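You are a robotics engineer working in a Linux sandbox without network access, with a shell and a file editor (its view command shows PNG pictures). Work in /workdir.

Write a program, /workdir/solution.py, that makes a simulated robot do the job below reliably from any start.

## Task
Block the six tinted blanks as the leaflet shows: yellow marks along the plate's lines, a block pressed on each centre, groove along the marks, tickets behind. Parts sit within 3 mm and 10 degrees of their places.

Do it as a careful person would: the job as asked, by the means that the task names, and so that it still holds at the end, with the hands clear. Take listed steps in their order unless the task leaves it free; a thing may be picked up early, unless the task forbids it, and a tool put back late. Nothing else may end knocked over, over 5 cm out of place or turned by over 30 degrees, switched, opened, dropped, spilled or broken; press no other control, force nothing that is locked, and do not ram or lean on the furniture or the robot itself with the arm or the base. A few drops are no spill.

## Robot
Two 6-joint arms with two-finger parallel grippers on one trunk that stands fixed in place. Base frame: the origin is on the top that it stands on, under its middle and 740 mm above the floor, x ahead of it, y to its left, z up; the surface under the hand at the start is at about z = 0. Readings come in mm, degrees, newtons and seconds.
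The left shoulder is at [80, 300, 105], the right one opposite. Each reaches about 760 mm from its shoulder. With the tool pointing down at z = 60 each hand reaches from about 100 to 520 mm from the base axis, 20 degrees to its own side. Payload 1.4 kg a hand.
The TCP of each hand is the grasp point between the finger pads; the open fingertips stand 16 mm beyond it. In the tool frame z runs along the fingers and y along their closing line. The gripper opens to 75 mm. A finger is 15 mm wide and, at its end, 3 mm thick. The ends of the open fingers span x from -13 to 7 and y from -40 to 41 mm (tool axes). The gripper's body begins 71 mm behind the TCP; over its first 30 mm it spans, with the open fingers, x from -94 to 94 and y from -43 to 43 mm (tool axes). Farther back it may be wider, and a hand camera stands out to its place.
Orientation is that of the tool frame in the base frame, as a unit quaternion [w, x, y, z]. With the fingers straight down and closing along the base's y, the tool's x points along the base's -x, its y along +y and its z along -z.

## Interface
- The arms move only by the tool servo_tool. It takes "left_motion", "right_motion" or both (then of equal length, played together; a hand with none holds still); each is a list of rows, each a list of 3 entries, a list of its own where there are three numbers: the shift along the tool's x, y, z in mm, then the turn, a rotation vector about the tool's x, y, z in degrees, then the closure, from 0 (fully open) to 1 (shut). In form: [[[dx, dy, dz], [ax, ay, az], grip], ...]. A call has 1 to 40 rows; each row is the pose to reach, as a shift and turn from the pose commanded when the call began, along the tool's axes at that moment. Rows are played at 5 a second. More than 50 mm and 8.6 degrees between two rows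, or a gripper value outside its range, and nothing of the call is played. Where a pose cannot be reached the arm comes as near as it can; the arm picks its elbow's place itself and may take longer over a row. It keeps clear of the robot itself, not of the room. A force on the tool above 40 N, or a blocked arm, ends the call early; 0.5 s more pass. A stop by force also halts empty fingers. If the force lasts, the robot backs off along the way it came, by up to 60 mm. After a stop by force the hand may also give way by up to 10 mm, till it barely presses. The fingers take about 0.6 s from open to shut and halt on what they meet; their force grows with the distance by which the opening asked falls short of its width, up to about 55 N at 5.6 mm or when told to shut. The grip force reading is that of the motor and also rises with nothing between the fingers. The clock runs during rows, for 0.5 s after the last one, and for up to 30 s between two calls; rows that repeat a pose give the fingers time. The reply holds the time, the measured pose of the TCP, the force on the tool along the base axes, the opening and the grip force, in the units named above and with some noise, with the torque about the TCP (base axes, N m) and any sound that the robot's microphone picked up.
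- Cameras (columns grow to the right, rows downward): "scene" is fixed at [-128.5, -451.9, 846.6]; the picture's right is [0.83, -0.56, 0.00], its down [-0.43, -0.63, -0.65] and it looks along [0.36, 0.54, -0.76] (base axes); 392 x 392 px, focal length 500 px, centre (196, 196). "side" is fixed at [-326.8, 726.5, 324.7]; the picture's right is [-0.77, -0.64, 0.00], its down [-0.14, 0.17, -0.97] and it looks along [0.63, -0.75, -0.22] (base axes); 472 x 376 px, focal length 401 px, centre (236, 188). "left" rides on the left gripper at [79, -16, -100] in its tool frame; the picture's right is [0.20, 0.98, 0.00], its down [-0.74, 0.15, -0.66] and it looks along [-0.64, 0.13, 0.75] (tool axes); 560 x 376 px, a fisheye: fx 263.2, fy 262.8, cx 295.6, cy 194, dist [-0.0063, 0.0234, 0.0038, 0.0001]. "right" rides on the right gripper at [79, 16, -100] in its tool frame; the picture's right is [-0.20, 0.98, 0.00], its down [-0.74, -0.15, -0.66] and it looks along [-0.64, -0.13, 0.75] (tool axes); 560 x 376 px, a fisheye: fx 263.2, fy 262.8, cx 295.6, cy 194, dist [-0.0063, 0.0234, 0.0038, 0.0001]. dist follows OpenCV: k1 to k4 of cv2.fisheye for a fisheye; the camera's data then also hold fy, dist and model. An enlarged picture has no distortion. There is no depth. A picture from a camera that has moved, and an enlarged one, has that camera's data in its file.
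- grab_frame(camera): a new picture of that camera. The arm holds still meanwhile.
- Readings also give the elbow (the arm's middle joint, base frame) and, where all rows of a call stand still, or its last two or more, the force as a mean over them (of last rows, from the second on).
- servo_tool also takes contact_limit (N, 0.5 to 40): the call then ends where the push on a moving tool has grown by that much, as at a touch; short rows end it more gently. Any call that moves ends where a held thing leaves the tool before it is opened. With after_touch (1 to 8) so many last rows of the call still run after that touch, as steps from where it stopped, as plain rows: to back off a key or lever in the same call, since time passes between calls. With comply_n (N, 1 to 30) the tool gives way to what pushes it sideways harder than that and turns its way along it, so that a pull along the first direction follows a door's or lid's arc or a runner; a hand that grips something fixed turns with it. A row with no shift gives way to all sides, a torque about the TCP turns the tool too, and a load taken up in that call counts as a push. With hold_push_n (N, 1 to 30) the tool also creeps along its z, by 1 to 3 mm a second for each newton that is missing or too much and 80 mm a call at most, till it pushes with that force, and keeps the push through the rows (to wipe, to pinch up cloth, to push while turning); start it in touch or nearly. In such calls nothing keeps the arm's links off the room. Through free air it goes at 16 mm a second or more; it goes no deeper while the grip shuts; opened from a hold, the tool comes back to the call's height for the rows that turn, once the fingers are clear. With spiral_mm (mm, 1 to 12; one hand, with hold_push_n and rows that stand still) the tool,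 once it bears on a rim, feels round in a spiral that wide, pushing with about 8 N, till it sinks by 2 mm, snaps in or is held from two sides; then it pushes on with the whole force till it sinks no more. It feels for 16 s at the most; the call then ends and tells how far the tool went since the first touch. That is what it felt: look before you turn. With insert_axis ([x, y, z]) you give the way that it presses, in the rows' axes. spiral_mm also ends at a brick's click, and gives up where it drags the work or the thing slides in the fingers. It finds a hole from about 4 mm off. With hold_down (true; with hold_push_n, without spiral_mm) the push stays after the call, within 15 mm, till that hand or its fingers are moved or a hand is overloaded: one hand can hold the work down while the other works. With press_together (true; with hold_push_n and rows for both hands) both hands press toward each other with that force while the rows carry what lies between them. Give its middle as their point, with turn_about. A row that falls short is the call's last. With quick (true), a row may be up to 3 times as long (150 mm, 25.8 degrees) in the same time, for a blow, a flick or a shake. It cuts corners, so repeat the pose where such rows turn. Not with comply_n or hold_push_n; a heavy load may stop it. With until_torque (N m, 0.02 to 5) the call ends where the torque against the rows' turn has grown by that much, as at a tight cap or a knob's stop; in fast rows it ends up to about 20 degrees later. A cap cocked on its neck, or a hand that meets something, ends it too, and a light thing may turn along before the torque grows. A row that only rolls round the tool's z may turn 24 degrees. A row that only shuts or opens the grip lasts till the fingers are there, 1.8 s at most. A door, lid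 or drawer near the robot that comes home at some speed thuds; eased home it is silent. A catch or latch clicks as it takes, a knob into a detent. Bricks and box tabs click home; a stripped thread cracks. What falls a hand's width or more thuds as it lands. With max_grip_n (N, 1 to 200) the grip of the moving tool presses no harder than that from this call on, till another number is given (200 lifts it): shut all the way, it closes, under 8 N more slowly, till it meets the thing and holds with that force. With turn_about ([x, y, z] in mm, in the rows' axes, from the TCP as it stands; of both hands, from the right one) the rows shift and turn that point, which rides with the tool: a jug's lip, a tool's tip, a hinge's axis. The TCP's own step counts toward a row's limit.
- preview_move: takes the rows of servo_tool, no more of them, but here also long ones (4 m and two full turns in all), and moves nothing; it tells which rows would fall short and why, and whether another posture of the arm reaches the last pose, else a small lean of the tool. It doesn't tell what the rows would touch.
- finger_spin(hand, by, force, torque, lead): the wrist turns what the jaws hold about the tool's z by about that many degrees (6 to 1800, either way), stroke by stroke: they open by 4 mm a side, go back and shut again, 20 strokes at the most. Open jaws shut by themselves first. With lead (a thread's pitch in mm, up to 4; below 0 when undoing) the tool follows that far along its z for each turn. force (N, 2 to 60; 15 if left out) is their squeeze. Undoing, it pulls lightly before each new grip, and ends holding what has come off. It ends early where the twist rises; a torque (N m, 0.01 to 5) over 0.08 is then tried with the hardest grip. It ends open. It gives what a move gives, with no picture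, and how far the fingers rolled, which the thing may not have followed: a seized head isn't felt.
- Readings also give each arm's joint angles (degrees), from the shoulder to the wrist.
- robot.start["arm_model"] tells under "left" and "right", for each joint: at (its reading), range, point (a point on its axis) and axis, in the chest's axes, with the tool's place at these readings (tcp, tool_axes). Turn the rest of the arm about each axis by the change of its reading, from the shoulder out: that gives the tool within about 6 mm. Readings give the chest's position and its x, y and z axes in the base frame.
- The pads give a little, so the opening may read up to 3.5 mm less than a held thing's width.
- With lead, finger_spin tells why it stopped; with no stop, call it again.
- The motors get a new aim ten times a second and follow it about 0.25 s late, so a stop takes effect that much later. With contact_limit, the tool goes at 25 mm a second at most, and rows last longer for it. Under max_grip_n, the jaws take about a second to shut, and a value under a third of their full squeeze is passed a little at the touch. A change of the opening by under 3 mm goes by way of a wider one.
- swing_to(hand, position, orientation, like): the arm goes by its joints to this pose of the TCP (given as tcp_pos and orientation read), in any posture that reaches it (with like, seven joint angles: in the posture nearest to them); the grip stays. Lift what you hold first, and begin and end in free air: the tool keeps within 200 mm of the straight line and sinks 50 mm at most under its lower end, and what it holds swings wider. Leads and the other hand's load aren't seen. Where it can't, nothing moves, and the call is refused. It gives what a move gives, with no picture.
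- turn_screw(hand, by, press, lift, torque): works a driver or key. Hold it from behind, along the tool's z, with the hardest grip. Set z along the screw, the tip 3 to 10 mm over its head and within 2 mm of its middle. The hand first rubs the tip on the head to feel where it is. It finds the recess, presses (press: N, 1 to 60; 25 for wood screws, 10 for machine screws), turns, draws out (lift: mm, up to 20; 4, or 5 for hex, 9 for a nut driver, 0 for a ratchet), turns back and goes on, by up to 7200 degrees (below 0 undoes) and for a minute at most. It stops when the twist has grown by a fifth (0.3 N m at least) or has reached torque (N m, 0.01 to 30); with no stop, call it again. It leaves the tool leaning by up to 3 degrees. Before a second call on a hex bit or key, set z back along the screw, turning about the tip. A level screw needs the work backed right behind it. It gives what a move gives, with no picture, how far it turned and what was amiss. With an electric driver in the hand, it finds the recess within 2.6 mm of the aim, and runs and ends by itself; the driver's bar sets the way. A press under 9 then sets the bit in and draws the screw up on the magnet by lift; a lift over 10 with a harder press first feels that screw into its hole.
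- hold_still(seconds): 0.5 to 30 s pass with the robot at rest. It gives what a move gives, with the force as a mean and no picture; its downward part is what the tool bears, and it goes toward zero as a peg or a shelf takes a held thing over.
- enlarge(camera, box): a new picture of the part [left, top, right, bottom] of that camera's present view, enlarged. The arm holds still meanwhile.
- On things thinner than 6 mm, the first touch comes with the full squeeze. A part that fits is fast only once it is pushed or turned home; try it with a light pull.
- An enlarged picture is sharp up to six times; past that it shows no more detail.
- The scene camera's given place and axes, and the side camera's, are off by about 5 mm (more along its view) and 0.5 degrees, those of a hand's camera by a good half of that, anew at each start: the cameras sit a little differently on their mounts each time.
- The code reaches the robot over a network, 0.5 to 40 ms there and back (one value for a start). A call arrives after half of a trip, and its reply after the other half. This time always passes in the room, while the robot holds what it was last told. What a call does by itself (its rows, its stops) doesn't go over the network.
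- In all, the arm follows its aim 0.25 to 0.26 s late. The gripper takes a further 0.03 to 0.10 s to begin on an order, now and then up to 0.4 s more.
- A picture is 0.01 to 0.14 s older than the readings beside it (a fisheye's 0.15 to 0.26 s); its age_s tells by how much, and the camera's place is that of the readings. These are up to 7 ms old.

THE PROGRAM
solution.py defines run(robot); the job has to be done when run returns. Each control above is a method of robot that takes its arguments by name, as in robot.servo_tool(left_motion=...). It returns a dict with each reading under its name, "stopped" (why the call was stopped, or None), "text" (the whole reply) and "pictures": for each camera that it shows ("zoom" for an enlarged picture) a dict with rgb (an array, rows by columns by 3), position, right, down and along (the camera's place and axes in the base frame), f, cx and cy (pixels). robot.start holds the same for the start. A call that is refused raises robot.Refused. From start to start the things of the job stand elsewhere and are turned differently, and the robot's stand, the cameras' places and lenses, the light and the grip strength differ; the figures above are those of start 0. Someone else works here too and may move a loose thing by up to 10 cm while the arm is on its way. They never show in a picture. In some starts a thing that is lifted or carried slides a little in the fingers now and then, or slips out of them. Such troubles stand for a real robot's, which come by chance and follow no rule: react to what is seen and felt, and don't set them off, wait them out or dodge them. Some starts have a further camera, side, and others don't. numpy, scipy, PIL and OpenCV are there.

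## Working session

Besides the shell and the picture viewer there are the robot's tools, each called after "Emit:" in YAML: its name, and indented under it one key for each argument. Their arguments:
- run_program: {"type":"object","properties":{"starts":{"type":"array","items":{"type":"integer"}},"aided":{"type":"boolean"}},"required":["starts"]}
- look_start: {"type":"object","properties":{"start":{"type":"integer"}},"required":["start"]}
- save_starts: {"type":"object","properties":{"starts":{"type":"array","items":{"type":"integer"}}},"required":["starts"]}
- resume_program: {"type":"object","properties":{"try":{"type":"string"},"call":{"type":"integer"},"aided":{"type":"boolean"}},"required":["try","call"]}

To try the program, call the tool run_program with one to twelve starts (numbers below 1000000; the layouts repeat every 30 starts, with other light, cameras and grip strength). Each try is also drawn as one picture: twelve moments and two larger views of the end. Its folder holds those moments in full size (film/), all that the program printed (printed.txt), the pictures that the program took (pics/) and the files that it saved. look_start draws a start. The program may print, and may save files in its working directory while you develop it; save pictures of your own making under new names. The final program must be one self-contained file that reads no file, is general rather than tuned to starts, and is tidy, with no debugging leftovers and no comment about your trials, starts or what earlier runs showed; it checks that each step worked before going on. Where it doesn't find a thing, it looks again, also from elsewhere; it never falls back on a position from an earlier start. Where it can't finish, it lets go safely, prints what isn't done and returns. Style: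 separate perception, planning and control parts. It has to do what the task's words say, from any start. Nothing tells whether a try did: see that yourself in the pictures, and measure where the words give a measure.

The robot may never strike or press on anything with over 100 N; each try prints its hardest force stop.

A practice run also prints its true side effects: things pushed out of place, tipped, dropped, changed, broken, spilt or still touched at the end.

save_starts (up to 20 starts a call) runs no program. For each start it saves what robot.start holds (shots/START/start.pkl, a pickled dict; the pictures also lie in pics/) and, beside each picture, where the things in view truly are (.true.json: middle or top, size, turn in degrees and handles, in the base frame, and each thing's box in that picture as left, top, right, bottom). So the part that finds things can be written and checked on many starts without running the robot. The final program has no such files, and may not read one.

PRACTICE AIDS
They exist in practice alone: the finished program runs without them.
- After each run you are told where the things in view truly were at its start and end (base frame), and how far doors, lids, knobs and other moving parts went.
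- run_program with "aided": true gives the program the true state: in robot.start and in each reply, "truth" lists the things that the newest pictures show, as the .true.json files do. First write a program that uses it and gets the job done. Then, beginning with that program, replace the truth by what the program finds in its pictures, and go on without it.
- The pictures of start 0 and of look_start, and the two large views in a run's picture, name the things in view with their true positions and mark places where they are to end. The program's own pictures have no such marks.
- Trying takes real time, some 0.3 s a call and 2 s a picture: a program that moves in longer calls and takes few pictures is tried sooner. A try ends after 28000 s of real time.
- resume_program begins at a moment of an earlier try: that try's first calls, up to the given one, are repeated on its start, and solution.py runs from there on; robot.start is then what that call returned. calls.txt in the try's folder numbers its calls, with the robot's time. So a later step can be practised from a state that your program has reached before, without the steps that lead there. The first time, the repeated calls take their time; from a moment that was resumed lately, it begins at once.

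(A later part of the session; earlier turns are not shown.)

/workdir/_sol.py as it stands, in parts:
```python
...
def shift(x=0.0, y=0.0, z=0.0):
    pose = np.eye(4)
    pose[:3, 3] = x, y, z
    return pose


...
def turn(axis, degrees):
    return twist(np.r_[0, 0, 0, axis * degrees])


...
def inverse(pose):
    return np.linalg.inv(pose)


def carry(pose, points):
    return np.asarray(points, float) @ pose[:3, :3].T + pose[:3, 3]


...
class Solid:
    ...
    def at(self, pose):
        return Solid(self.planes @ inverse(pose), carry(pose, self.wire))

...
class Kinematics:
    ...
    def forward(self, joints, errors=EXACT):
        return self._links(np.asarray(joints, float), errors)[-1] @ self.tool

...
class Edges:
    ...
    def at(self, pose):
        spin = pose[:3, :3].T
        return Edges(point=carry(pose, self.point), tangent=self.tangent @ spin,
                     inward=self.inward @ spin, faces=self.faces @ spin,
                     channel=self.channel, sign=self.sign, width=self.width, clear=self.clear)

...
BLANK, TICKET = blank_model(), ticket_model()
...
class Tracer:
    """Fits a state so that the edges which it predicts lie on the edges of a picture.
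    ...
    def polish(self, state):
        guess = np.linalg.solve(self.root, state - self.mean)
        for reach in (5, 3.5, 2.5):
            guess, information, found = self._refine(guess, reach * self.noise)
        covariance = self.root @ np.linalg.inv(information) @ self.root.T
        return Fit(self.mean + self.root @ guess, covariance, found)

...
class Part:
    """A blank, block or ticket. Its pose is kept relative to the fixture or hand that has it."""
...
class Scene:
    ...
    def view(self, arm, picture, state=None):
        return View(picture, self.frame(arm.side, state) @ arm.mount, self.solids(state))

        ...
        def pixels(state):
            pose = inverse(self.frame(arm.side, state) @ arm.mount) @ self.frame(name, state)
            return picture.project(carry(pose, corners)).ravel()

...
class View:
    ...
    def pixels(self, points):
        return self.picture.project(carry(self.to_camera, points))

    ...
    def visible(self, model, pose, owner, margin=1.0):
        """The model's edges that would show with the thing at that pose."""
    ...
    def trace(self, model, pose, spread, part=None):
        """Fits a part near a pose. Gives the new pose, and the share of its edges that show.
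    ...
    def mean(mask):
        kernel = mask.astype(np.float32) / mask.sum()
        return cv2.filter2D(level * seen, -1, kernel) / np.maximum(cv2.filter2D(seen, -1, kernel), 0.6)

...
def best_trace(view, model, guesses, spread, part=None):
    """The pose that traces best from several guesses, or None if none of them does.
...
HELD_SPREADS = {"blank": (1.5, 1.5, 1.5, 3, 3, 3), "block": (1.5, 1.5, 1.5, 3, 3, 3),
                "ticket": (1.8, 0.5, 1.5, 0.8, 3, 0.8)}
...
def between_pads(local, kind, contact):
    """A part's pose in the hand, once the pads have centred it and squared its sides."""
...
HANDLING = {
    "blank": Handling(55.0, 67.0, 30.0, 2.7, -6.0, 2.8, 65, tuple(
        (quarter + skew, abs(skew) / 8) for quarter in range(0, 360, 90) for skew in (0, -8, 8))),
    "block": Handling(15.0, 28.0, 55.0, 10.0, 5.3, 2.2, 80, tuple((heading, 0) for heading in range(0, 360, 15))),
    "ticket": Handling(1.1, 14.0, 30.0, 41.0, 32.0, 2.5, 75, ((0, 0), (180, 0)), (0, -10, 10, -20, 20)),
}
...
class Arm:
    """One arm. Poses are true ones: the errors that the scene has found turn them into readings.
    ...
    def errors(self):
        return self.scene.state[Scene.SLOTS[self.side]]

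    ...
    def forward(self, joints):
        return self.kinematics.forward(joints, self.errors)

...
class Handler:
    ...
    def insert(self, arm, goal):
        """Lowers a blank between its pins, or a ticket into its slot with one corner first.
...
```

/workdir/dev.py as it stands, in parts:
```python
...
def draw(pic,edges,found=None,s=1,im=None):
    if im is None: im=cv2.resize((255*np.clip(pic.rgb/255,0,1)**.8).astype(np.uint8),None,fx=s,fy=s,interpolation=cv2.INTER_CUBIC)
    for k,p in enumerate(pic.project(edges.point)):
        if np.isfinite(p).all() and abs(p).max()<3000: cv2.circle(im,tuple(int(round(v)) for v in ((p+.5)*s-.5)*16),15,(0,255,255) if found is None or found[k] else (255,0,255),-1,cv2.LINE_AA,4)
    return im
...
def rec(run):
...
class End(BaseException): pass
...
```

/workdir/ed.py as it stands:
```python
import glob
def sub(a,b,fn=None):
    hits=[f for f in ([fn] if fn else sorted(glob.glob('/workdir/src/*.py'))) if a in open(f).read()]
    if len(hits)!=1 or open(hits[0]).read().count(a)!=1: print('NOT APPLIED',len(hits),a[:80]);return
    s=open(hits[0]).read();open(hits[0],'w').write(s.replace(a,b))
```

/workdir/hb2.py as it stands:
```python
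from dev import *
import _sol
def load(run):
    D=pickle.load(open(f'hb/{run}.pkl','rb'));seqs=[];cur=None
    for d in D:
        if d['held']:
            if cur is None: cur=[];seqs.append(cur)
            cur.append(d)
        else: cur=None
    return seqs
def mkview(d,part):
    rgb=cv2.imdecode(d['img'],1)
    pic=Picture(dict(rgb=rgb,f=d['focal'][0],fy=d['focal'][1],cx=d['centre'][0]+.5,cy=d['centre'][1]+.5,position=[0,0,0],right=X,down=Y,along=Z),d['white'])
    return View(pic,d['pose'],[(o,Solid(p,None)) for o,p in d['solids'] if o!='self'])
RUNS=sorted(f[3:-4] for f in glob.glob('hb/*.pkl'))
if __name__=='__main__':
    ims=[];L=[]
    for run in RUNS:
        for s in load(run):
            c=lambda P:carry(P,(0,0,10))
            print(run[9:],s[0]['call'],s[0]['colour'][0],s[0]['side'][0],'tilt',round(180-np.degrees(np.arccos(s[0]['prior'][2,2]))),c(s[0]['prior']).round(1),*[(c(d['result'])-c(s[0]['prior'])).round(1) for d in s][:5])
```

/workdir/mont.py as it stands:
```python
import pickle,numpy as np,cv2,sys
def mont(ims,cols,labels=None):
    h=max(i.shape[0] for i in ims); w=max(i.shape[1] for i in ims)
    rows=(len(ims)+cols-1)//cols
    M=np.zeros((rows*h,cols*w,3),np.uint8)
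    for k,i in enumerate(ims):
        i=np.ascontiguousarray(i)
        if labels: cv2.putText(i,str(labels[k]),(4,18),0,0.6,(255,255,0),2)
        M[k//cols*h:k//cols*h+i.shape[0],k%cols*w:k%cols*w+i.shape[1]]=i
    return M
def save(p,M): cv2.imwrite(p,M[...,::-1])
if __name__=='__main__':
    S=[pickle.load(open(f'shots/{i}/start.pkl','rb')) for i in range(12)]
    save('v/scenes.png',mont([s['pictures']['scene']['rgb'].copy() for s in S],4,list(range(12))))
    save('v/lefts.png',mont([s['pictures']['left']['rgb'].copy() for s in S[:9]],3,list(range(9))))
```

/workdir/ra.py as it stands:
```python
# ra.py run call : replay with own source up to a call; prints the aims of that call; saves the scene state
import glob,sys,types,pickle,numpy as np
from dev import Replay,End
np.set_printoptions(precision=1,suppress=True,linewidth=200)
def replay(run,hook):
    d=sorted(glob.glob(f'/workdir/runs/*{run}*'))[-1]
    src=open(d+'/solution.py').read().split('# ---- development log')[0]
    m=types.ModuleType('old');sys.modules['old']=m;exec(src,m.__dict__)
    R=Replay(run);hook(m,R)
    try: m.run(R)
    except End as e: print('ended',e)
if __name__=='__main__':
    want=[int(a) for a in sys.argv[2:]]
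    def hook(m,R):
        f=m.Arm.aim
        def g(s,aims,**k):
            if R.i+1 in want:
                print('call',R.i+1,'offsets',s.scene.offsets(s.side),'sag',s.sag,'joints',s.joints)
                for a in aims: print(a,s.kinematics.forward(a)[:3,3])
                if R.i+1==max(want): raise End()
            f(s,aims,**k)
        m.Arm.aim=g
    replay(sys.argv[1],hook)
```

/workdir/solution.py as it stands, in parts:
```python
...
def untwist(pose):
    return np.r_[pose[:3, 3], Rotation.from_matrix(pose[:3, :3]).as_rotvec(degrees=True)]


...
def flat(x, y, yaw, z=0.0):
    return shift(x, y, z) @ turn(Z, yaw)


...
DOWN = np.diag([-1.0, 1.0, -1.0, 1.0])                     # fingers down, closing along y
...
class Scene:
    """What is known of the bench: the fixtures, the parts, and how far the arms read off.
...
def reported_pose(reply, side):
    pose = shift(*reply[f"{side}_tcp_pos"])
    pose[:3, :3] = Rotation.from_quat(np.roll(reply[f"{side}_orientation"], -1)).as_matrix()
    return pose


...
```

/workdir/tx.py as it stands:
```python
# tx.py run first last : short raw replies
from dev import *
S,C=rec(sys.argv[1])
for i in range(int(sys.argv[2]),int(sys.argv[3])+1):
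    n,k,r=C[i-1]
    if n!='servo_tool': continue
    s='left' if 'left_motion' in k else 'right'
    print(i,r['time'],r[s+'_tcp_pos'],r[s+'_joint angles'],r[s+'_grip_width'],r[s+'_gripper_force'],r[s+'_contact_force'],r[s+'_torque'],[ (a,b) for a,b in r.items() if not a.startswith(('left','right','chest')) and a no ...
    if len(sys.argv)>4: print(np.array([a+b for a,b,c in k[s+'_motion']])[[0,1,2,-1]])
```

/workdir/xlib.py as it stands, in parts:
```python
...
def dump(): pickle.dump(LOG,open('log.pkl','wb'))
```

```bash
cd /workdir && cat > hc6.py <<'E'
from hb2 import *
import sys
kind=sys.argv[1];SP=eval(sys.argv[2]);h=HANDLING[kind].contact
c=lambda P:carry(P,(0,0,h if kind=='blank' else 0));ray=np.array([-.64,0,.75]);rng=np.random.default_rng(0)
E=[];Q=[];S=[];B=[];J=[]
for f in sorted(glob.glob('hc/*.pkl')):
    seqs=[];cur=None
    for d in pickle.load(open(f,'rb')):
        if d['held'] and d['kind']==kind:
            if cur is None or cur[-1]['id']!=d['id']: cur=[];seqs.append(cur)
            cur.append(d)
        else: cur=None
    for s in seqs:
        if len(s)<3: continue
        ref=s[2]['result'];r=[]
        if kind=='ticket': ref=between_pads(ref,kind,41)
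        for d in s[:3]:
            part=Part(kind,d['colour'],BLANK if kind=='blank' else TICKET,d['side'],ref);v=mkview(d,part);H=d['frame']
            def tr(g):
                P,sh=max((v.trace(part.model,H@g,sp,part) for sp in SP),key=lambda t:t[1]);return c(inverse(H)@P)-c(ref),sh
            e,sh=tr(ref);r.append(e);S.append(sh)
            off=(ray*rng.normal()*2+rng.normal(size=3)*(1.5,0,1.5));rot=rng.normal()*2;p=carry(ref,(0,0,h))
            e2,sh2=tr(shift(*off)@shift(*p)@turn(Y,rot)@shift(*-p)@ref);Q.append(np.linalg.norm(e2-e));B.append(sh2)
        E.append(r)
E=np.array(E);Q=np.array(Q);D=E-E.mean(1,keepdims=True)
print(kind,SP,len(E),'\n  mean',E.mean((0,1)),'look-to-look',D.std((0,1)),'max',np.abs(D).max((0,1)),'pert',np.percentile(Q,[50,75,90,97,100]),'share',np.percentile(S,[0,3,10,50]),'bad shares',np.sort(np.array(B)[Q>2])[::-1][:8])
E
export OMP_NUM_THREADS=1 OPENBLAS_NUM_THREADS=1; printf '%s\n' "blank [(1.5,1.5,1.5,3,3,3)]" "blank [(3,3,3,3,3,3)]" "blank [(5,5,5,3,3,3)]" "ticket [(1.8,.5,1.5,.8,3,.8)]" "ticket [(4,.5,4,.8,3,.8)]" "ticket [(4,1,4,1.5,4,1)]" "ticket [(4,.3,4,.5,3,.5)]" "ticket [(4,2,4,2,3,2)]"| xargs -P2 -L1 python3 hc6.py
```

```text
blank [(1.5, 1.5, 1.5, 3, 3, 3)] 63 
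  mean [-0.04 -0.01 -0.03] look-to-look [0.11 0.1  0.13] max [0.43 0.5  0.48] pert [0.32 0.79 1.77 3.93 6.31] share [0.87 0.88 0.9  0.93] bad shares [0.92 0.88 0.8  0.78 0.77 0.76 0.75 0.75]
blank [(3, 3, 3, 3, 3, 3)] 63 
  mean [-0.04 -0.01 -0.02] look-to-look [0.12 0.1  0.15] max [0.45 0.5  0.5 ] pert [0.12 0.22 0.34 0.66 2.75] share [0.87 0.89 0.9  0.93] bad shares [0.83]
ticket [(1.8, 0.5, 1.5, 0.8, 3, 0.8)] 30 
  mean [ 0.13 -0.04 -0.07] look-to-look [0.49 0.21 0.23] max [1.49 0.51 0.84] pert [1.72 2.75 3.73 5.87 6.82] share [0.68 0.72 0.83 0.94] bad shares [1.   1.   0.99 0.98 0.97 0.97 0.96 0.96]
ticket [(4, 0.5, 4, 0.8, 3, 0.8)] 30 
  mean [ 0.39 -0.12  0.22] look-to-look [0.63 0.22 1.49] max [1.72 0.73 4.59] pert [1.18 2.17 3.41 7.36 9.14] share [0.56 0.73 0.84 0.93] bad shares [0.98 0.98 0.96 0.95 0.94 0.93 0.93 0.92]
ticket [(4, 1, 4, 1.5, 4, 1)] 30 
  mean [ 0.64 -0.23  0.27] look-to-look [1.11 0.38 0.93] max [3.25 1.26 2.66] pert [ 1.65  3.18  4.43  5.9  11.45] share [0.67 0.73 0.82 0.93] bad shares [1.   1.   1.   0.98 0.97 0.96 0.96 0.95]
blank [(5, 5, 5, 3, 3, 3)] 63 
  mean [-0.04 -0.01 -0.02] look-to-look [0.12 0.1  0.16] max [0.45 0.5  0.51] pert [0.07 0.15 0.25 0.43 7.54] share [0.87 0.88 0.9  0.94] bad shares [0.83 0.7 ]
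ticket [(4, 0.3, 4, 0.5, 3, 0.5)] 30 
  mean [ 0.17 -0.05  0.15] look-to-look [0.54 0.11 2.02] max [2.29 0.27 5.44] pert [0.79 1.63 4.7  7.68 8.16] share [0.5  0.67 0.73 0.93] bad shares [0.98 0.97 0.95 0.94 0.94 0.94 0.94 0.92]
ticket [(4, 2, 4, 2, 3, 2)] 30 
  mean [ 0.82 -0.4  -0.03] look-to-look [1.23 0.63 0.67] max [3.4  1.93 2.18] pert [2.16 3.68 5.19 6.27 8.38] share [0.49 0.72 0.8  0.94] bad shares [1.   1.   1.   0.98 0.97 0.96 0.96 0.95]
```

```bash
cd /workdir && cat > hc3.py <<'E'
from hb2 import *
ims=[];L=[]
for f in sorted(glob.glob('hc/*.pkl'))[:8]:
    D=[d for d in pickle.load(open(f,'rb')) if d['held'] and d['kind']=='ticket']
    d=D[len(ims)%5]
    v=mkview(d,None);P=d['frame']@d['result']
    e=v.visible(TICKET,P,'self').at(v.to_camera@P)
    F=Tracer(v.picture,lambda s:e,np.zeros(1),np.eye(1)).polish(np.zeros(1))
    px=v.pixels(carry(P,TICKET.edges.point));c=(px.min(0)+px.max(0))/2;h=int(np.ptp(px,axis=0).max()/2+25)
    ims.append(cv2.resize(cv2.getRectSubPix(draw(v.picture,e,F.found),(h,2*h),tuple(c)),(400,800),interpolation=cv2.INTER_CUBIC));L.append(f"{f[12:-4]} {d['call']} {h}")
save('v/b1.png',np.vstack([np.hstack(ims[:4]),np.hstack(ims[4:])]));print(L)
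E
python3 hc3.py
```

```text
['104 581 234', '106 394 237', '108 462 237', '110 424 235', '111 452 236', '112 500 237', '113 401 236', '115 392 237']
```

View /workdir/v/b1.png

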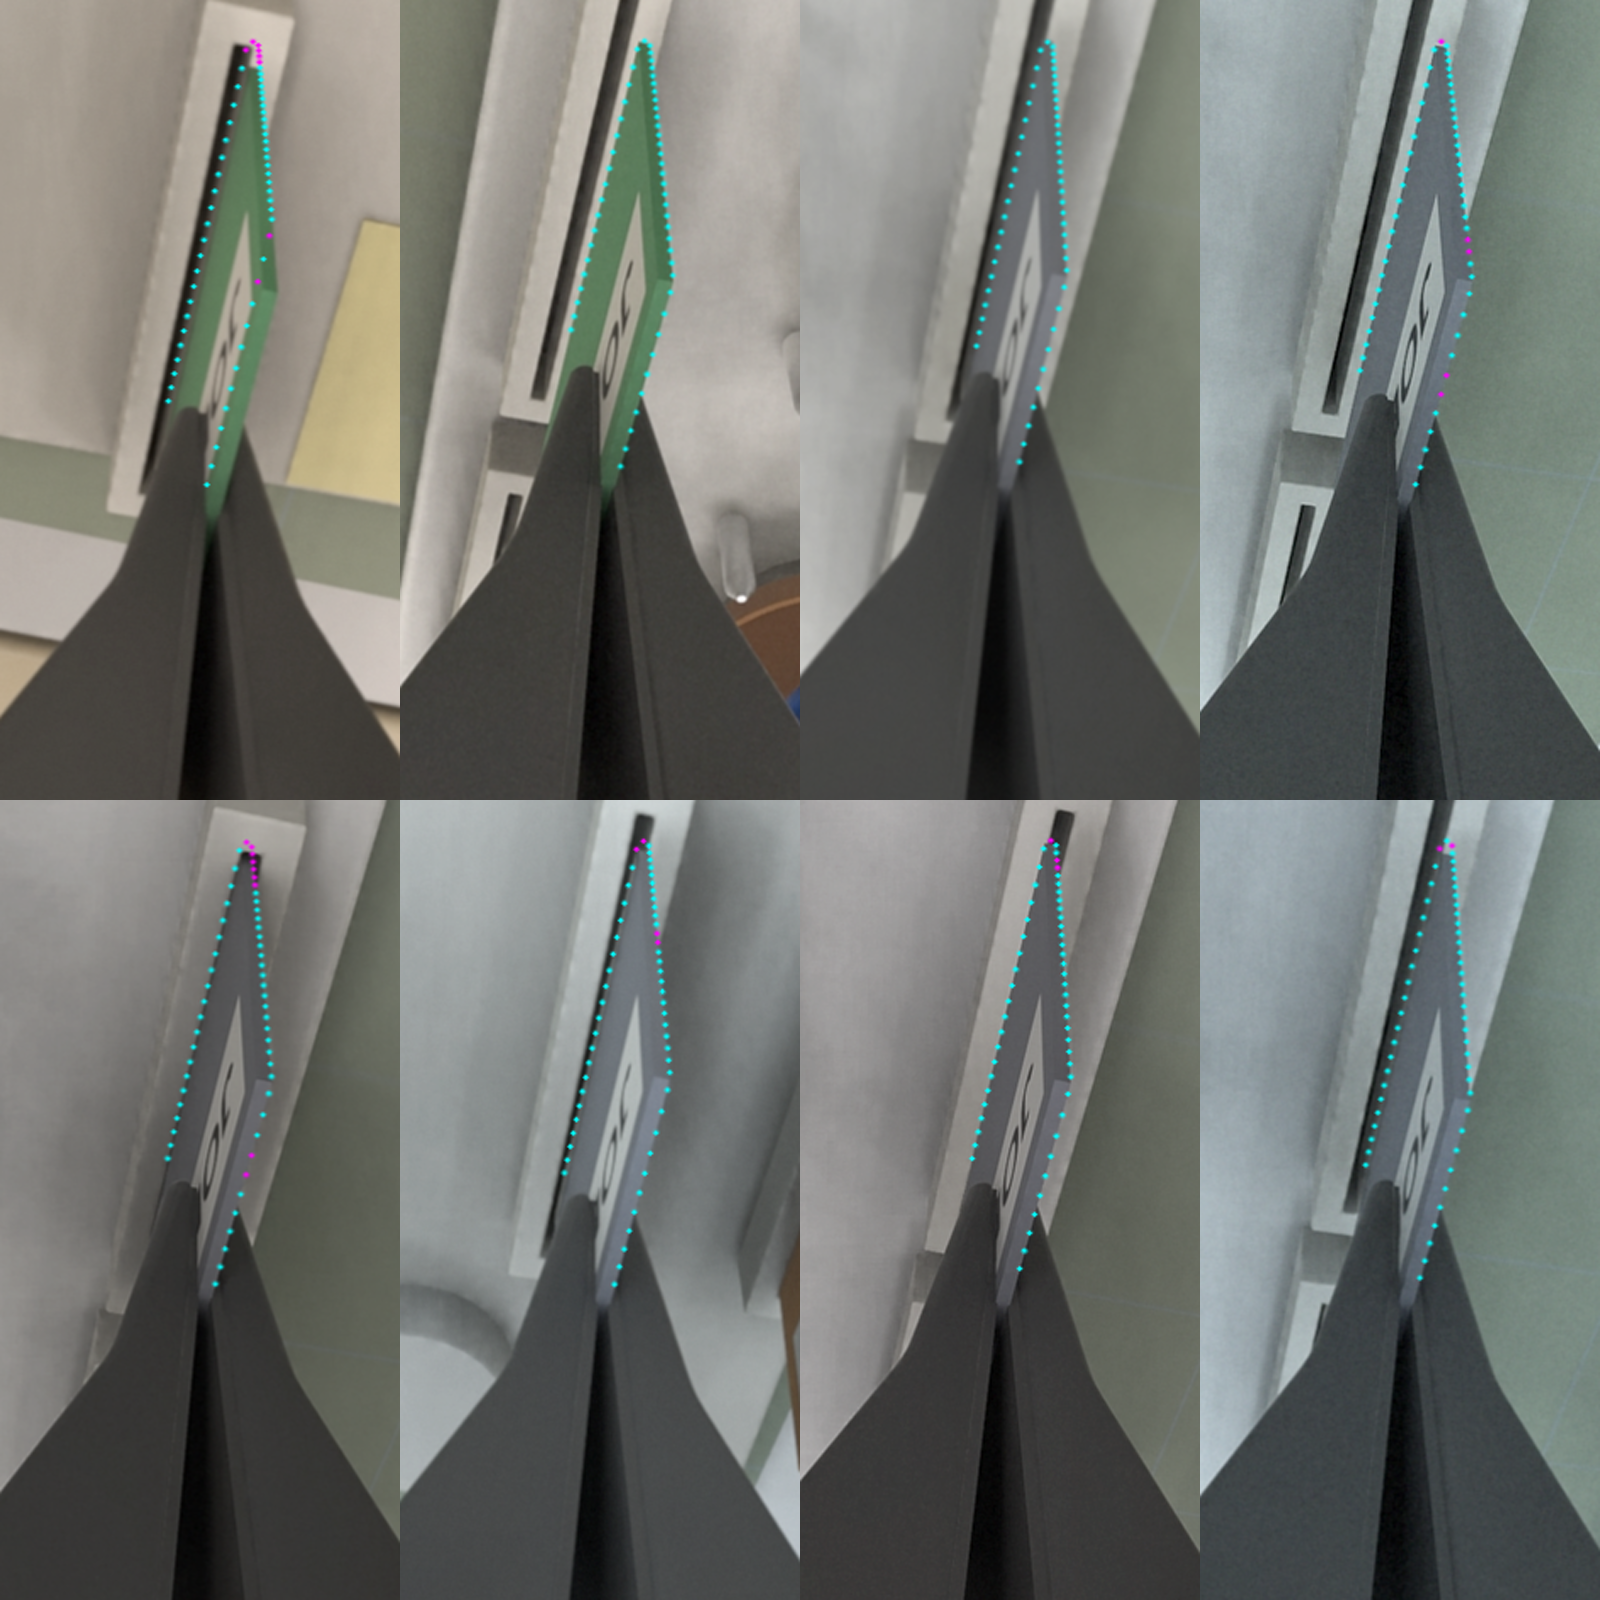

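```bash
cd /workdir && python3 - <<'E'
from ed import sub
sub('''(0, 1, -0.18), (0, -1, -0.18)''','''(0, 1, -0.08), (0, -1, -0.08)''')
sub('''middle + run * half, 2.0,''','''middle + run * half, min(2.0, run @ half / 2),''')
E
export OMP_NUM_THREADS=1 OPENBLAS_NUM_THREADS=1; printf '%s\n' "ticket [(1.8,.5,1.5,.8,3,.8)]" "ticket [(4,.5,4,.8,3,.8)]" "ticket [(3,.3,3,.5,3,.5)]" "ticket [(1.8,.5,1.5,.8,3,.8),(4,.5,4,.8,4,.8)]"| xargs -P2 -L1 python3 hc6.py
```

```text
ticket [(1.8, 0.5, 1.5, 0.8, 3, 0.8)] 30 
  mean [-0.12 -0.07 -0.22] look-to-look [0.49 0.2  0.23] max [1.52 0.56 0.94] pert [1.9  2.82 3.49 5.1  7.33] share [0.71 0.77 0.84 0.94] bad shares [1.   1.   0.99 0.98 0.98 0.97 0.96 0.96]
ticket [(4, 0.5, 4, 0.8, 3, 0.8)] 30 
  mean [ 0.07 -0.12 -0.92] look-to-look [0.58 0.15 0.82] max [1.65 0.5  3.21] pert [1.11 1.82 2.82 3.74 5.27] share [0.73 0.75 0.87 0.95] bad shares [0.99 0.98 0.98 0.98 0.94 0.94 0.94 0.92]
ticket [(3, 0.3, 3, 0.5, 3, 0.5)] 30 
  mean [-0.14 -0.04 -0.74] look-to-look [0.47 0.1  0.89] max [1.54 0.28 3.22] pert [1.15 1.9  2.37 3.39 5.13] share [0.67 0.72 0.79 0.95] bad shares [0.98 0.98 0.98 0.97 0.95 0.94 0.93 0.91]
ticket [(1.8, 0.5, 1.5, 0.8, 3, 0.8), (4, 0.5, 4, 0.8, 4, 0.8)] 30 
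  mean [-0.12 -0.09 -0.56] look-to-look [0.51 0.17 0.63] max [1.36 0.55 1.74] pert [1.36 2.25 3.18 4.44 5.31] share [0.73 0.82 0.86 0.95] bad shares [1.   1.   0.99 0.98 0.98 0.97 0.95 0.94]
```

```bash
cd /workdir && sed -i "s/c=lambda P:carry(P,(0,0,h if kind=='blank' else 0))/c=lambda P:carry(P,(0,0,h) if kind=='blank' else (30*np.sign(P[0,0]),0,0))/; s/Q.append(np.linalg.norm(e2-e))/Q.append(np.linalg.norm((e2-e)[:2]))/" hc6.py; export OMP_NUM_THREADS=1 OPENBLAS_NUM_THREADS=1; printf '%s\n' "ticket [(1.8,.5,1.5,.8,3,.8)]" "ticket [(4,.5,4,.8,3,.8)]" "ticket [(3,.3,3,.5,3,.5)]" "ticket [(1.8,.5,1.5,.8,3,.8),(4,.5,4,.8,4,.8)]" "ticket [(2.5,.4,2,.6,3,.6)]" "ticket [(3,.5,3,.8,4,.8)]"| xargs -P2 -L1 python3 hc6.py; grep -h -c "ticket.*miss" runs/025*/log.txt | xargs
```

```text
ticket [(3, 0.3, 3, 0.5, 3, 0.5)] 30 
  mean [-0.13  0.01 -0.54] look-to-look [0.46 0.11 0.83] max [1.53 0.34 3.92] pert [0.4  1.08 1.8  2.62 3.53] share [0.67 0.72 0.79 0.95] bad shares [0.91 0.89 0.88 0.86 0.85 0.74]
ticket [(4, 0.5, 4, 0.8, 3, 0.8)] 30 
  mean [ 0.08 -0.06 -0.79] look-to-look [0.55 0.18 0.77] max [1.63 0.48 3.96] pert [0.41 1.01 1.78 2.75 3.03] share [0.73 0.75 0.87 0.95] bad shares [0.98 0.92 0.9  0.9  0.87 0.86 0.85 0.74]
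ticket [(2.5, 0.4, 2, 0.6, 3, 0.6)] 30 
  mean [-0.14  0.02 -0.29] look-to-look [0.53 0.18 0.45] max [1.83 0.53 2.57] pert [0.68 1.52 2.2  3.25 4.97] share [0.65 0.73 0.84 0.95] bad shares [0.95 0.94 0.92 0.91 0.91 0.9  0.9  0.89]
ticket [(1.8, 0.5, 1.5, 0.8, 3, 0.8), (4, 0.5, 4, 0.8, 4, 0.8)] 30 
  mean [-0.12 -0.01 -0.46] look-to-look [0.49 0.19 0.47] max [1.29 0.6  1.65] pert [0.5  1.26 2.   2.72 3.15] share [0.73 0.82 0.86 0.95] bad shares [0.93 0.92 0.91 0.91 0.9  0.9  0.89 0.88]
ticket [(3, 0.5, 3, 0.8, 4, 0.8)] 30 
  mean [-0.05 -0.02 -0.52] look-to-look [0.55 0.19 0.56] max [1.8  0.63 3.21] pert [0.58 1.11 1.97 2.77 3.83] share [0.72 0.75 0.86 0.95] bad shares [0.98 0.92 0.91 0.9  0.89 0.89 0.86 0.85]
15 15 21 0 27 17 17 17 25 24 17 9Traceback (most recent call last):
  File "/workdir/hc6.py", line 1, in <module>
    from hb2 import *
  File "/workdir/hb2.py", line 1, in <module>
    from dev import *
  File "/workdir/dev.py", line 7, in <module>
    np.set_printoptions(precision=2,suppress=True,linewidth=200)
    ^^
NameError: name 'np' is not defined
```

```bash
cd /workdir && python3 - <<'E'
from ed import sub
sub('''HELD_SPREADS = {"blank": (1.5, 1.5, 1.5, 3, 3, 3), "block": (1.5, 1.5, 1.5, 3, 3, 3),
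                "ticket": (1.8, 0.5, 1.5, 0.8, 3, 0.8)}
''','''HELD_SPREADS = {"blank": [(3, 3, 3, 3, 3, 3), (6, 6, 6, 8, 8, 8)],
                "block": [(5, 5, 5, 3, 3, 3), (7, 7, 7, 8, 8, 8)],
                "ticket": [(1.8, 0.5, 1.5, 0.8, 3, 0.8), (4, 0.5, 4, 0.8, 4, 0.8), (6, 1, 6, 2, 9, 2)]}
''')
sub('''    """The pose of a part between the fingers, in which it may have slid, or None."""
''','''    """The pose of a part between the fingers, or None.

    It may have slid, so a wider search counts too, where it does clearly better.
    """
''')
sub('''    for widening in (1, 3):
        pose = best_trace(view, part.model, [hand @ local], np.multiply(HELD_SPREADS[part.kind], widening), part)
        if pose is not None:
            return pose
    return None
''','''    best, needed = None, KNOWN_SHARE
    for spread in HELD_SPREADS[part.kind]:
        pose, share = view.trace(part.model, hand @ local, spread, part)
        if share > needed:
            best, needed = pose, share + 0.05
    return best
''')
sub('''def best_trace(view, model, guesses, spread, part=None):
    """The pose that traces best from several guesses, or None if none of them does.

    A part that is not yet known has to show more of its edges than a known one.
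    """
''','''def best_trace(view, model, guesses, spread, part=None):
    """The pose that traces best from several guesses, or None if none of them does."""
''')
sub('''(0.54 if part else 0.68)''','''(KNOWN_SHARE if part else NEW_SHARE)''')
sub('''# How far a part may be from where it is thought to be, along and about its own axes.
''','''KNOWN_SHARE, NEW_SHARE = 0.54, 0.68       # of its edges that a known part, and a new one, has to show

# How far a part may be from where it is thought to be, along and about its own axes.
''')
E
grep -n -B6 -A6 "setback" runs/025_start104/log.txt | cut -c1-190 | head -70; python3 tx.py 025_start104 118 121 1| cut -c1-600
```

```text
58-   #106 al 0.93 blank 0.90 miss[-0.8 1.2 0.4 1.9 0.9 -0.1] F[-1 -2 4]
59-   #110 al 0.85 blank 0.93 AT[-0.7 0.9 -0.3]
60-PICK #110 green blank left lean 0 cost 0.8 [286 568 20] sag [-0.0 0.1 -0.2 0.1 0.0 -0.1] fr [0.3 0.5 0.7 0.7 0.4 0.3]
61-   #113 al 0.75 blank 0.91 hand[-0.1 -0.8 24.9 0.2 0.1 0.6]
62-   #116 al 0.75 blank 0.86 hand[0.4 -0.4 0.6 0.1 -0.1 0.1]
63-   #120 al 0.73 blank 0.98 w53.9 held[-1.1 0.1 7.7]
64:!! setback #121 the left arm stopped: left hand out of reach, approached as far as the arm can
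65-PUT BACK #121
66-   #124 al 0.79 blank 0.97 miss[-3.2 1.8 27.8 0.4 -0.5 -0.8] F[1 0 2]
67-    poise [-53 24 93 56 90 10]
68-   #127 al 0.77 blank 0.95 miss[-1.8 -0.6 8.0 -1.0 -0.1 -0.6] F[3 2 1]
69-    nudge 7x [-0.0 2.0 0.3] -> [-0.3 -0.2 0.4]
70-   #136 al 0.74 blank 0.98 miss[2.0 -1.9 13.4 -2.3 -2.1 -0.1] F[-1 -2 -0]
--
90-   #181 al 0.85 blank 0.89 miss[0.0 1.5 -0.1 0.9 0.3 -0.1] F[-3 -1 3]
91-   #185 al 0.95 blank 0.94 AT[-0.0 1.0 -0.3]
92-PICK #185 green blank left lean 0 cost 0.8 [262 185 20] sag [-0.4 -0.3 -0.8 0.7 -0.0 0.1] fr [0.3 0.6 0.6 0.6 0.3 0.2]
93-   #188 al 0.88 blank 0.90 hand[-0.6 -1.1 25.7 0.2 0.1 0.7]
94-   #191 al 0.85 blank 0.81 hand[-0.7 -1.4 0.2 0.0 0.1 0.4]
95-   #195 al 0.86 blank 0.92 w53.9 held[-1.8 -0.0 6.8]
96:!! setback #196 the left arm stopped: left hand out of reach, approached as far as the arm can
97-PUT BACK #196
98-   #199 al 0.84 blank 0.94 miss[1.9 -1.8 29.8 -0.7 0.6 -0.2] F[0 1 0]
99-    poise [23 -4 127 53 91 55]
100-   #202 al 0.85 blank 0.93 miss[-1.4 -4.2 13.6 -1.4 1.8 0.4] F[1 -1 1]
101-    nudge 6x [-0.4 -2.7 -0.3] -> [-0.4 -0.0 0.1]
102-   #210 al 0.88 blank 0.93 miss[-3.5 -2.7 14.3 -0.1 2.6 0.1] F[-3 3 -1]
--
133-   #294 al 0.87 blank 0.94 miss[0.2 -1.2 0.1 -1.7 0.5 -0.2] F[-2 1 4]
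134-   #298 al 0.86 blank 0.97 AT[0.4 -0.9 -0.9]
135-PICK #298 green blank left lean 0 cost 0.8 [262 185 20] sag [0.1 -0.1 -0.7 0.7 -0.5 -0.1] fr [0.3 0.6 0.6 0.7 0.4 0.3]
136-   #302 al 0.80 blank 0.97 hand[-2.2 2.3 21.6 0.9 -0.6 0.2]
137-   #306 al 0.81 blank 0.93 hand[-1.0 0.0 -0.8 0.4 -0.4 0.0]
138-   #310 al 0.81 blank 0.97 w53.7 held[0.2 0.2 5.4]
139:!! setback #312 the left arm stopped: left hand out of reach, approached as far as the arm can
140-PUT BACK #312
141-   #316 al 0.79 blank 0.98 miss[-1.7 0.9 31.7 0.7 0.9 1.0] F[1 0 2]
142-    poise [42 -14 135 54 89 -108]
143-   #319 al 0.84 blank 0.95 miss[-4.8 0.2 16.0 0.6 2.0 -0.9] F[2 -0 0]
144-    nudge 8x [-0.7 1.3 0.5] -> [0.3 1.9 -0.4]
145-   #329 al 0.83 blank 0.97 miss[-5.0 -1.1 16.9 0.3 2.2 0.6] F[1 1 -0]
118 109.0 [281.1, 579.0, 55.3] [-52.6, 26.0, 0.0, 87.9, 62.5, 90.7, 11.3] 53.9 27.4 [0.5, -1.2, -1.5] [0.04, -0.01, 0.05] []
[[ -2.3   -0.75 -14.65   0.15  -0.41  -0.01]
 [ -2.64  -0.8  -23.02   0.15  -0.41  -0.01]
 [ -2.75  -0.8  -31.43   0.15  -0.41  -0.01]
 [ -2.75  -0.8  -31.43   0.15  -0.41  -0.01]]
121 113.8 [212.8, 304.8, 73.1] [-2.2, -20.8, 0.0, 132.7, 63.2, 89.2, -1.4] 53.9 27.2 [0.2, 0.2, 1.4] [0.03, 0.04, 0.05] []
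[[  0.18  -0.36 -14.19  -0.07   0.38  -0.1 ]
 [ -0.46  -0.46 -30.12  -0.06   0.38  -0.1 ]
 [ -1.09  -0.57 -46.03  -0.06   0.38  -0.1 ]
 [279.77 -58.61 -18.46   5.72   0.89  63.49]]
```

```bash
cd /workdir && cat > x4.py <<'E'
from dev import *
for d in sorted(glob.glob('runs/0[12]*/rec.pkl')):
    S,C=pickle.load(open(d,'rb'))
    for i,(n,k,r) in enumerate(C):
        if isinstance(r,dict) and any('reach' in key for key in r):
            s='left' if 'left_motion' in k else 'right'
            print(d[5:-8],i+1,len(k[s+'_motion']),[(a,b) for a,b in r.items() if 'reach' in a],r[s+'_tcp_pos'],r[s+'_joint angles'])
E
python3 x4.py | cut -c1-330; python3 - <<'E'
import sys;sys.path.insert(0,'/workdir')
from dev import *
S,C=pickle.load(open('/workdir/runs/025_start104/rec.pkl','rb'));print(C[120][2]['text'][:900])
E
```

```text
019_start58 460 21 [('left hand out of reach, approached as far as the arm can', 'row 15 (row 15: joint 4 at its end (1 is at the shoulder); short by 27.0 mm and 3.0 degrees)')] [203.8, -193.5, 108.8] [72.9, 60.8, 0.0, 15.7, 84.0, 84.6, -10.8]
time: 113.8
left_tcp_pos: [212.8, 304.8, 73.1]
left_orientation: [0.043, -0.007, 0.999, -0.006]
left_contact_force: [0.2, 0.2, 1.4]
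left_torque: [0.03, 0.04, 0.05]
left_grip_width: 53.9
left_gripper_force: 27.2
left_joint angles: [-2.2, -20.8, 0.0, 132.7, 63.2, 89.2, -1.4]
left_elbow: [-13.9, 297.0, 352.1]
left hand out of reach, approached as far as the arm can: row 20 (row 20: the arm would meet the robot's body; short by 10.0 mm and 0.0 degrees)
right_tcp_pos: [246.6, -301.5, 149.6]
right_orientation: [-0.015, 0.035, 0.999, -0.007]
right_contact_force: [0.7, -0.2, 0.2]
right_torque: [-0.05, -0.01, 0.0]
right_grip_width: 75.0
right_gripper_force: 0.1
right_joint angles: [-0.6, -7.3, 0.0, 106.1, 82.9, 90.8, 3.5]
right_elbow: [47.0, -299.9, 367.0]
left joints allow a turn about the tool's z of: [0.0, -120.0]
chest position: [0.0, -0.0, 104.9]
chest axes: [[1.0, 0.0, 0.0], [0.0, 1.0, 0.0]Traceback (most recent call last):
  File "/workdir/x4.py", line 3, in <module>
    S,C=pickle.load(open(d,'rb'))
        ~~~~~~~~~~~^^^^^^^^^^^^^^
EOFError: Ran out of input
```

```bash
cd /workdir && cat > x5.py <<'E'
from ra import *
np.set_printoptions(precision=0)
want=[int(a) for a in sys.argv[2:]]
def hook(m,R):
    f=m.Arm.aim
    def g(s,aims,**k):
        if R.i+1 in want:
            print('call',R.i+1,s.errors.round(1))
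            for n,a in enumerate(aims): print(n+1,a,s.kinematics.forward(a)[:3,3])
            if R.i+1==max(want): raise End()
        f(s,aims,**k)
    m.Arm.aim=g
replay(sys.argv[1],hook)
E
python3 x5.py 025_start104 121 196 | cut -c1-150
```

```text
call 121 [-0.  1.  0.  3. -0. -2. 17. -1. -1.  0. -1.]
1 [-53.  25.  84.  67.  91.  11.] [282. 580.  79.]
2 [-53.  24.  81.  70.  91.  11.] [282. 579.  95.]
3 [-53.  24.  78.  74.  91.  11.] [282. 579. 111.]
4 [-49.  21.  82.  72.  90.  10.] [290. 554. 110.]
5 [-46.  18.  85.  72.  90.   9.] [295. 531. 114.]
6 [-42.  15.  89.  72.  90.   9.] [298. 508. 118.]
7 [-39.  12.  92.  72.  90.   8.] [299. 485. 120.]
8 [-36.   9.  95.  71.  90.   7.] [298. 463. 122.]
9 [-32.   6.  98.  71.  90.   6.] [295. 442. 124.]
10 [-29.   3. 102.  71.  90.   5.] [291. 422. 124.]
11 [-26.  -1. 105.  71.  90.   4.] [285. 402. 124.]
12 [-22.  -4. 108.  71.  90.   3.] [277. 384. 123.]
13 [-19.  -7. 111.  70.  89.   3.] [269. 367. 121.]
14 [-15. -10. 114.  70.  89.   2.] [259. 352. 118.]
15 [-12. -13. 118.  70.  89.   1.] [248. 338. 115.]
16 [ -9. -16. 121.  70.  89.  -0.] [237. 325. 111.]
17 [ -5. -19. 124.  70.  89.  -1.] [225. 314. 106.]
18 [ -2. -22. 127.  69.  89.  -2.] [212. 304. 100.]
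19 [ -2. -21. 131.  65.  89.  -2.] [212. 304.  79.]
20 [ -2. -20. 135.  60.  89.  -2.] [212. 304.  60.]
21 [ -2. -20. 135.  60.  89.  -2.] [212. 304.  60.]
Trying again for the front green blank: the left arm stopped: left hand out of reach, approached as far as the arm can
call 196 [-1.  1.  1.  3. -0. -2. 18. -2. -2. -0. -1.]
1 [ 23.  -6. 120.  61.  90.  54.] [262. 175.  81.]
2 [ 23.  -7. 117.  65.  90.  54.] [261. 175.  96.]
3 [ 23.  -7. 114.  69.  90.  54.] [260. 176. 111.]
4 [ 20.  -8. 116.  69.  90.  49.] [253. 194. 107.]
5 [ 18. -10. 117.  69.  90.  44.] [250. 208. 107.]
6 [ 15. -11. 118.  70.  90.  38.] [245. 222. 107.]
7 [ 13. -13. 120.  70.  91.  33.] [241. 235. 107.]
8 [ 11. -14. 121.  70.  91.  28.] [236. 248. 107.]
9 [  8. -16. 122.  71.  91.  22.] [230. 261. 107.]
10 [  6. -17. 123.  71.  91.  17.] [225. 273. 106.]
11 [  3. -19. 124.  71.  91.  12.] [219. 285. 106.]
12 [  1. -20. 125.  72.  91.   6.] [213. 296. 105.]
13 [ -1. -22. 126.  72.  92.   1.] [206. 307. 104.]
14 [ -1. -20. 130.  66.  92.   1.] [211. 307.  82.]
15 [ -1. -19. 134.  61.  92.   1.] [211. 307.  63.]
16 [ -1. -19. 134.  61.  92.   1.] [211. 307.  63.]
ended 
```

```bash
cd /workdir && grep -E "PICK|poise|AT\[|setback" runs/025_start104/log.txt | sed -n 28,70p | cut -c1-130; sed -n '/PICK #43[0-9]\|PICK #44[0-9]/,/AT\[/p' runs/025_start104/log.txt | cut -c1-150; python3 - <<'E'
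import pickle,numpy as np
pl=pickle.load(open('/workdir/plates.pkl','rb'))
for i in range(30):
    if i in pl if isinstance(pl,dict) else True:
        try: p=np.array(pl[i][:2])
        except: continue
        print(i,p.round(),round(min(np.linalg.norm(p+[-40,y]-[60,300]) for y in (80,0,-80))),end=' | ')
E
```

```text
PICK #342 green blank left lean 0 cost 1.0 [260 183 20] sag [0.2 -0.1 -0.4 0.7 -0.3 -0.3] fr [0.3 0.5 0.7 0.7 0.5 0.3]
    poise [-18 -31 144 59 91 73]
   #377 al 0.93 blank 0.92 AT[-0.2 -0.1 0.4]
PICK #377 red block left lean 0 cost 0.9 [96 636 9] sag [0.2 -0.3 -0.5 0.6 -0.0 -0.3] fr [0.3 0.5 0.6 0.7 0.5 0.2]
    poise [-56 -6 123 56 91 35]
   #408 al 0.80 block 0.91 AT[0.4 0.2 0.4]
PICK #408 red block left lean 0 cost 0.9 [132 644 9] sag [0.3 -0.1 -1.1 0.7 -0.0 -0.2] fr [0.3 0.5 0.5 0.7 0.5 0.3]
    poise [-43 -22 135 58 91 49]
   #437 al 0.92 block 0.96 AT[0.1 -1.2 1.0]
PICK #437 red block left lean 0 cost 0.9 [187 640 9] sag [0.3 0.0 -1.2 0.7 -0.0 -0.3] fr [0.2 0.5 0.6 0.7 0.5 0.2]
    poise [17 -35 142 63 91 -72]
   #473 al 0.91 block 0.94 d[1.9 0.8 0.1 -2.6 1.1 0.6] AT[1.9 0.8 0.5]
PICK #473 blue block left lean 0 cost 0.9 [221 99 9] sag [0.2 0.1 -0.8 0.8 -0.0 -0.5] fr [0.2 0.6 0.8 0.7 0.5 0.3]
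    poise [-11 -13 130 55 90 -99]
   #507 al 0.86 block 0.81 AT[-0.8 -0.7 0.5]
PICK #507 blue block left lean 0 cost 0.9 [265 107 9] sag [0.2 -0.2 -0.6 0.7 0.1 -0.3] fr [0.2 0.6 0.7 0.7 0.5 0.3]
    poise [-6 -6 123 54 90 24]
   #535 al 0.84 block 0.94 AT[0.2 -1.3 0.2]
PICK #535 blue block left lean 0 cost 0.9 [176 92 9] sag [0.3 -0.4 -0.6 0.7 0.3 -0.3] fr [0.2 0.5 0.7 0.6 0.5 0.3]
    poise [-28 -1 119 55 91 -86]
   #570 al 0.85 block 0.94 AT[0.6 -1.1 0.4]
PICK #570 green ticket left lean 0 cost 0.0 [228 630 8] sag [0.3 -0.4 -0.7 0.6 0.1 -0.2] fr [0.2 0.5 0.6 0.6 0.4 0.3]
    poise [-10 -0 113 60 91 83]
   #610 al 0.90 ticket 0.94 AT[0.0 0.0 0.0]
PICK #610 grey ticket left lean 0 cost 0.0 [298 633 8] sag [0.4 -0.2 -0.9 0.8 0.3 -0.3] fr [0.2 0.6 0.6 0.6 0.5 0.2]
    poise [-34 14 98 62 93 57]
   #642 al 0.86 ticket 0.97 AT[0.0 0.0 -0.0]
PICK #642 brown ticket left lean 0 cost 0.0 [333 635 8] sag [0.4 0.1 -1.4 1.1 0.3 -0.2] fr [0.2 0.7 0.6 0.7 0.5 0.2]
    poise [-22 6 108 60 93 69]
   #669 al 0.91 ticket 0.97 AT[-0.0 -0.0 0.0]
PICK #437 red block left lean 0 cost 0.9 [187 640 9] sag [0.3 0.0 -1.2 0.7 -0.0 -0.3] fr [0.2 0.5 0.6 0.7 0.5 0.2]
   #440 al 0.66 block 0.89 hand[-0.4 0.4 23.3 0.1 -0.3 2.6]
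   #443 al 0.65 block 0.93 hand[-0.8 0.3 -0.1 -0.0 -0.0 0.5]
   #447 al 0.66 block 1.00 w13.3 held[0.1 0.1 11.8]
   #451 al 0.92 block 1.00 miss[4.6 1.2 35.3 0.4 -1.4 0.5] F[-0 1 1]
    poise [17 -35 142 63 91 -72]
   #454 al 0.91 block 1.00 miss[4.7 9.2 15.1 6.6 -2.2 -0.8] F[1 0 2]
    nudge 8x [0.6 1.9 0.5] -> [0.2 0.4 -0.3]
   #464 al 0.92 block 1.00 miss[2.7 8.1 15.1 6.5 -1.4 0.5] F[-2 1 -1]
  #466 push 24 [-0.4 0.5 18.1]
  #467 push 29 [-1.4 0.7 24.0]
   #473 al 0.91 block 0.94 d[1.9 0.8 0.1 -2.6 1.1 0.6] AT[1.9 0.8 0.5]
0 [350.  92.] 281 | 1 [305.  42.] 271 | 2 [358. 190.] 259 | 3 [362.  75.] 300 | 4 [345.  82.] 281 | 5 [298.  32.] 272 | 6 [348. 392.] 248 | 7 [355. 105.] 280 | 8 [348.  85.] 282 | 9 [370. 195.] 271 | 10 [292. 342.] 196 | 11 [350. 175.] 254 | 12 [355.  28.] 320 | 13 [310. 190.] 212 | 14 [238. 405.] 140 | 15 [382. 515.] 313 | 16 [350. 192.] 252 | 17 [342. 380.] 242 | 18 [308.  88.] 246 | 19 [348.  80.] 284 | 20 [315. 100.] 246 | 21 [308. 122.] 229 | 22 [368.  85.] 300 | 23 [315. 135.] 231 | 24 [345.  35.] 307 | 25 [288.  42.] 258 | 26 [355.  92.] 285 | 27 [352.  90.] 284 | 28 [375.  15.] 343 | 29 [348.  88.] 281 | 
```

```bash
cd /workdir && cat runs/02[45]*/log.txt | grep "block.*AT" | sed 's/.*AT\[//; s/\]//' | python3 -c "
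import sys,numpy as np
a=np.array([l.split() for l in sys.stdin],float);d=np.hypot(a[:,0],a[:,1]);print(len(d),np.percentile(d,[50,75,90,97]).round(2),np.sort(d)[-10:].round(1),a.std(0).round(2),np.abs(a[:,2]).max())"
cat > x6.py <<'E'

def run(robot):
    scene=Scene();arm=Arm(robot,"left",scene);H=reported_pose(robot.start,"left");out=[]
    for az in (0,):
      for lean in (0,15,-10):
        for z in (35,60,100,135):
          for roll in (0,30,60,90,110,-30,-60,-90):
            rs=[300]+list(range(250,95,-5))
            P=[flat(60,300,az)@shift(r,0,z)@turn(Y,-lean)@DOWN@turn(Z,roll) for r in rs]
            rows=[untwist(inverse(H)@p) for p in P]
            try: r=robot.preview_move(left_motion=[[s[:3].tolist(),s[3:].tolist(),0.3] for s in rows]);t=r["text"]
            except robot.Refused as e: t="refused "+str(e)
            out.append((az,lean,z,roll,rs,t))
    import pickle;pickle.dump(out,open("pv.pkl","wb"));print(out[0][-1][:1200])
E
cp solution.py v/solution_dev_prev.py; cat src/*.py x6.py > solution.py
```

```text
124 [0.67 1.04 1.33 1.86] [1.6 1.6 1.6 1.7 1.7 1.8 1.9 2.  2.1 4.9] [0.62 0.73 0.55] 1.6
```

Emit:
run_program:
  starts: [14]

```text
start 14: the program ran to its end; ended at 1 s after 96 calls; force stops 0; side effects: none; picture: runs/030_start14/film.png
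truly, at the start (base frame, mm): tinted blank middle [117.0, 559.0, 24.0], turned -52.0 degrees; edging block middle [98.0, 635.0, 16.0], turned -87.0 degrees; tinted blank middle [345.0, 199.0, 24.0], turned -130.0 degrees; edging block middle [175.0, 92.0, 16.0], turned -80.0 degrees; job ticket middle [301.0, 632.0, 33.0], turned -87.0 degrees; tinted blank middle [177.0, 170.0, 24.0], turned 0.0 degrees; edging block middle [134.0, 643.0, 16.0], turned 105.0 degrees; tinted blank middle [202.0, 563.0, 24.0], turned -112.0 degrees; edging block middle [220.0, 99.0, 16.0], turned -80.0 degrees; job ticket middle [336.0, 634.0, 33.0], turned -87.0 degrees; tinted blank middle [286.0, 567.0, 24.0], turned -27.0 degrees; edging block middle [188.0, 639.0, 16.0], turned -87.0 degrees; tinted blank middle [261.0, 184.0, 24.0], turned -60.0 degrees; edging block middle [264.0, 107.0, 16.0], turned -80.0 degrees; job ticket middle [231.0, 629.0, 33.0], turned -87.0 degrees; leaflet middle [540.0, 346.0, 133.0], turned -90.0 degrees
truly, at the end (base frame, mm): tinted blank middle [117.0, 559.0, 24.0], turned -52.0 degrees; edging block middle [98.0, 635.0, 16.0], turned -87.0 degrees; tinted blank middle [345.0, 199.0, 24.0], turned -130.0 degrees; edging block middle [175.0, 92.0, 16.0], turned -80.0 degrees; job ticket middle [301.0, 632.0, 33.0], turned -87.0 degrees; tinted blank middle [177.0, 170.0, 24.0], turned 0.0 degrees; edging block middle [134.0, 643.0, 16.0], turned 105.0 degrees; tinted blank middle [202.0, 563.0, 24.0], turned -112.0 degrees; edging block middle [220.0, 99.0, 16.0], turned -80.0 degrees; job ticket middle [336.0, 634.0, 33.0], turned -87.0 degrees; tinted blank middle [286.0, 567.0, 24.0], turned -27.0 degrees; edging block middle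 [188.0, 639.0, 16.0], turned -87.0 degrees; tinted blank middle [261.0, 184.0, 24.0], turned -60.0 degrees; edging block middle [264.0, 107.0, 16.0], turned -80.0 degrees; job ticket middle [231.0, 629.0, 33.0], turned -87.0 degrees; leaflet middle [540.0, 346.0, 133.0], turned -90.0 degrees
left hand would fall short: row 21, 22, 23, 24, 25, 26, 27, 28, 29, 30, 31, 32 (row 21: the arm would meet the robot's body; short by 3.0 mm and 0.0 degrees; no clear posture reaches the last pose from here; it does with the tool turned by [0.0, 30.0, 0.0] degrees about the base axes)
```

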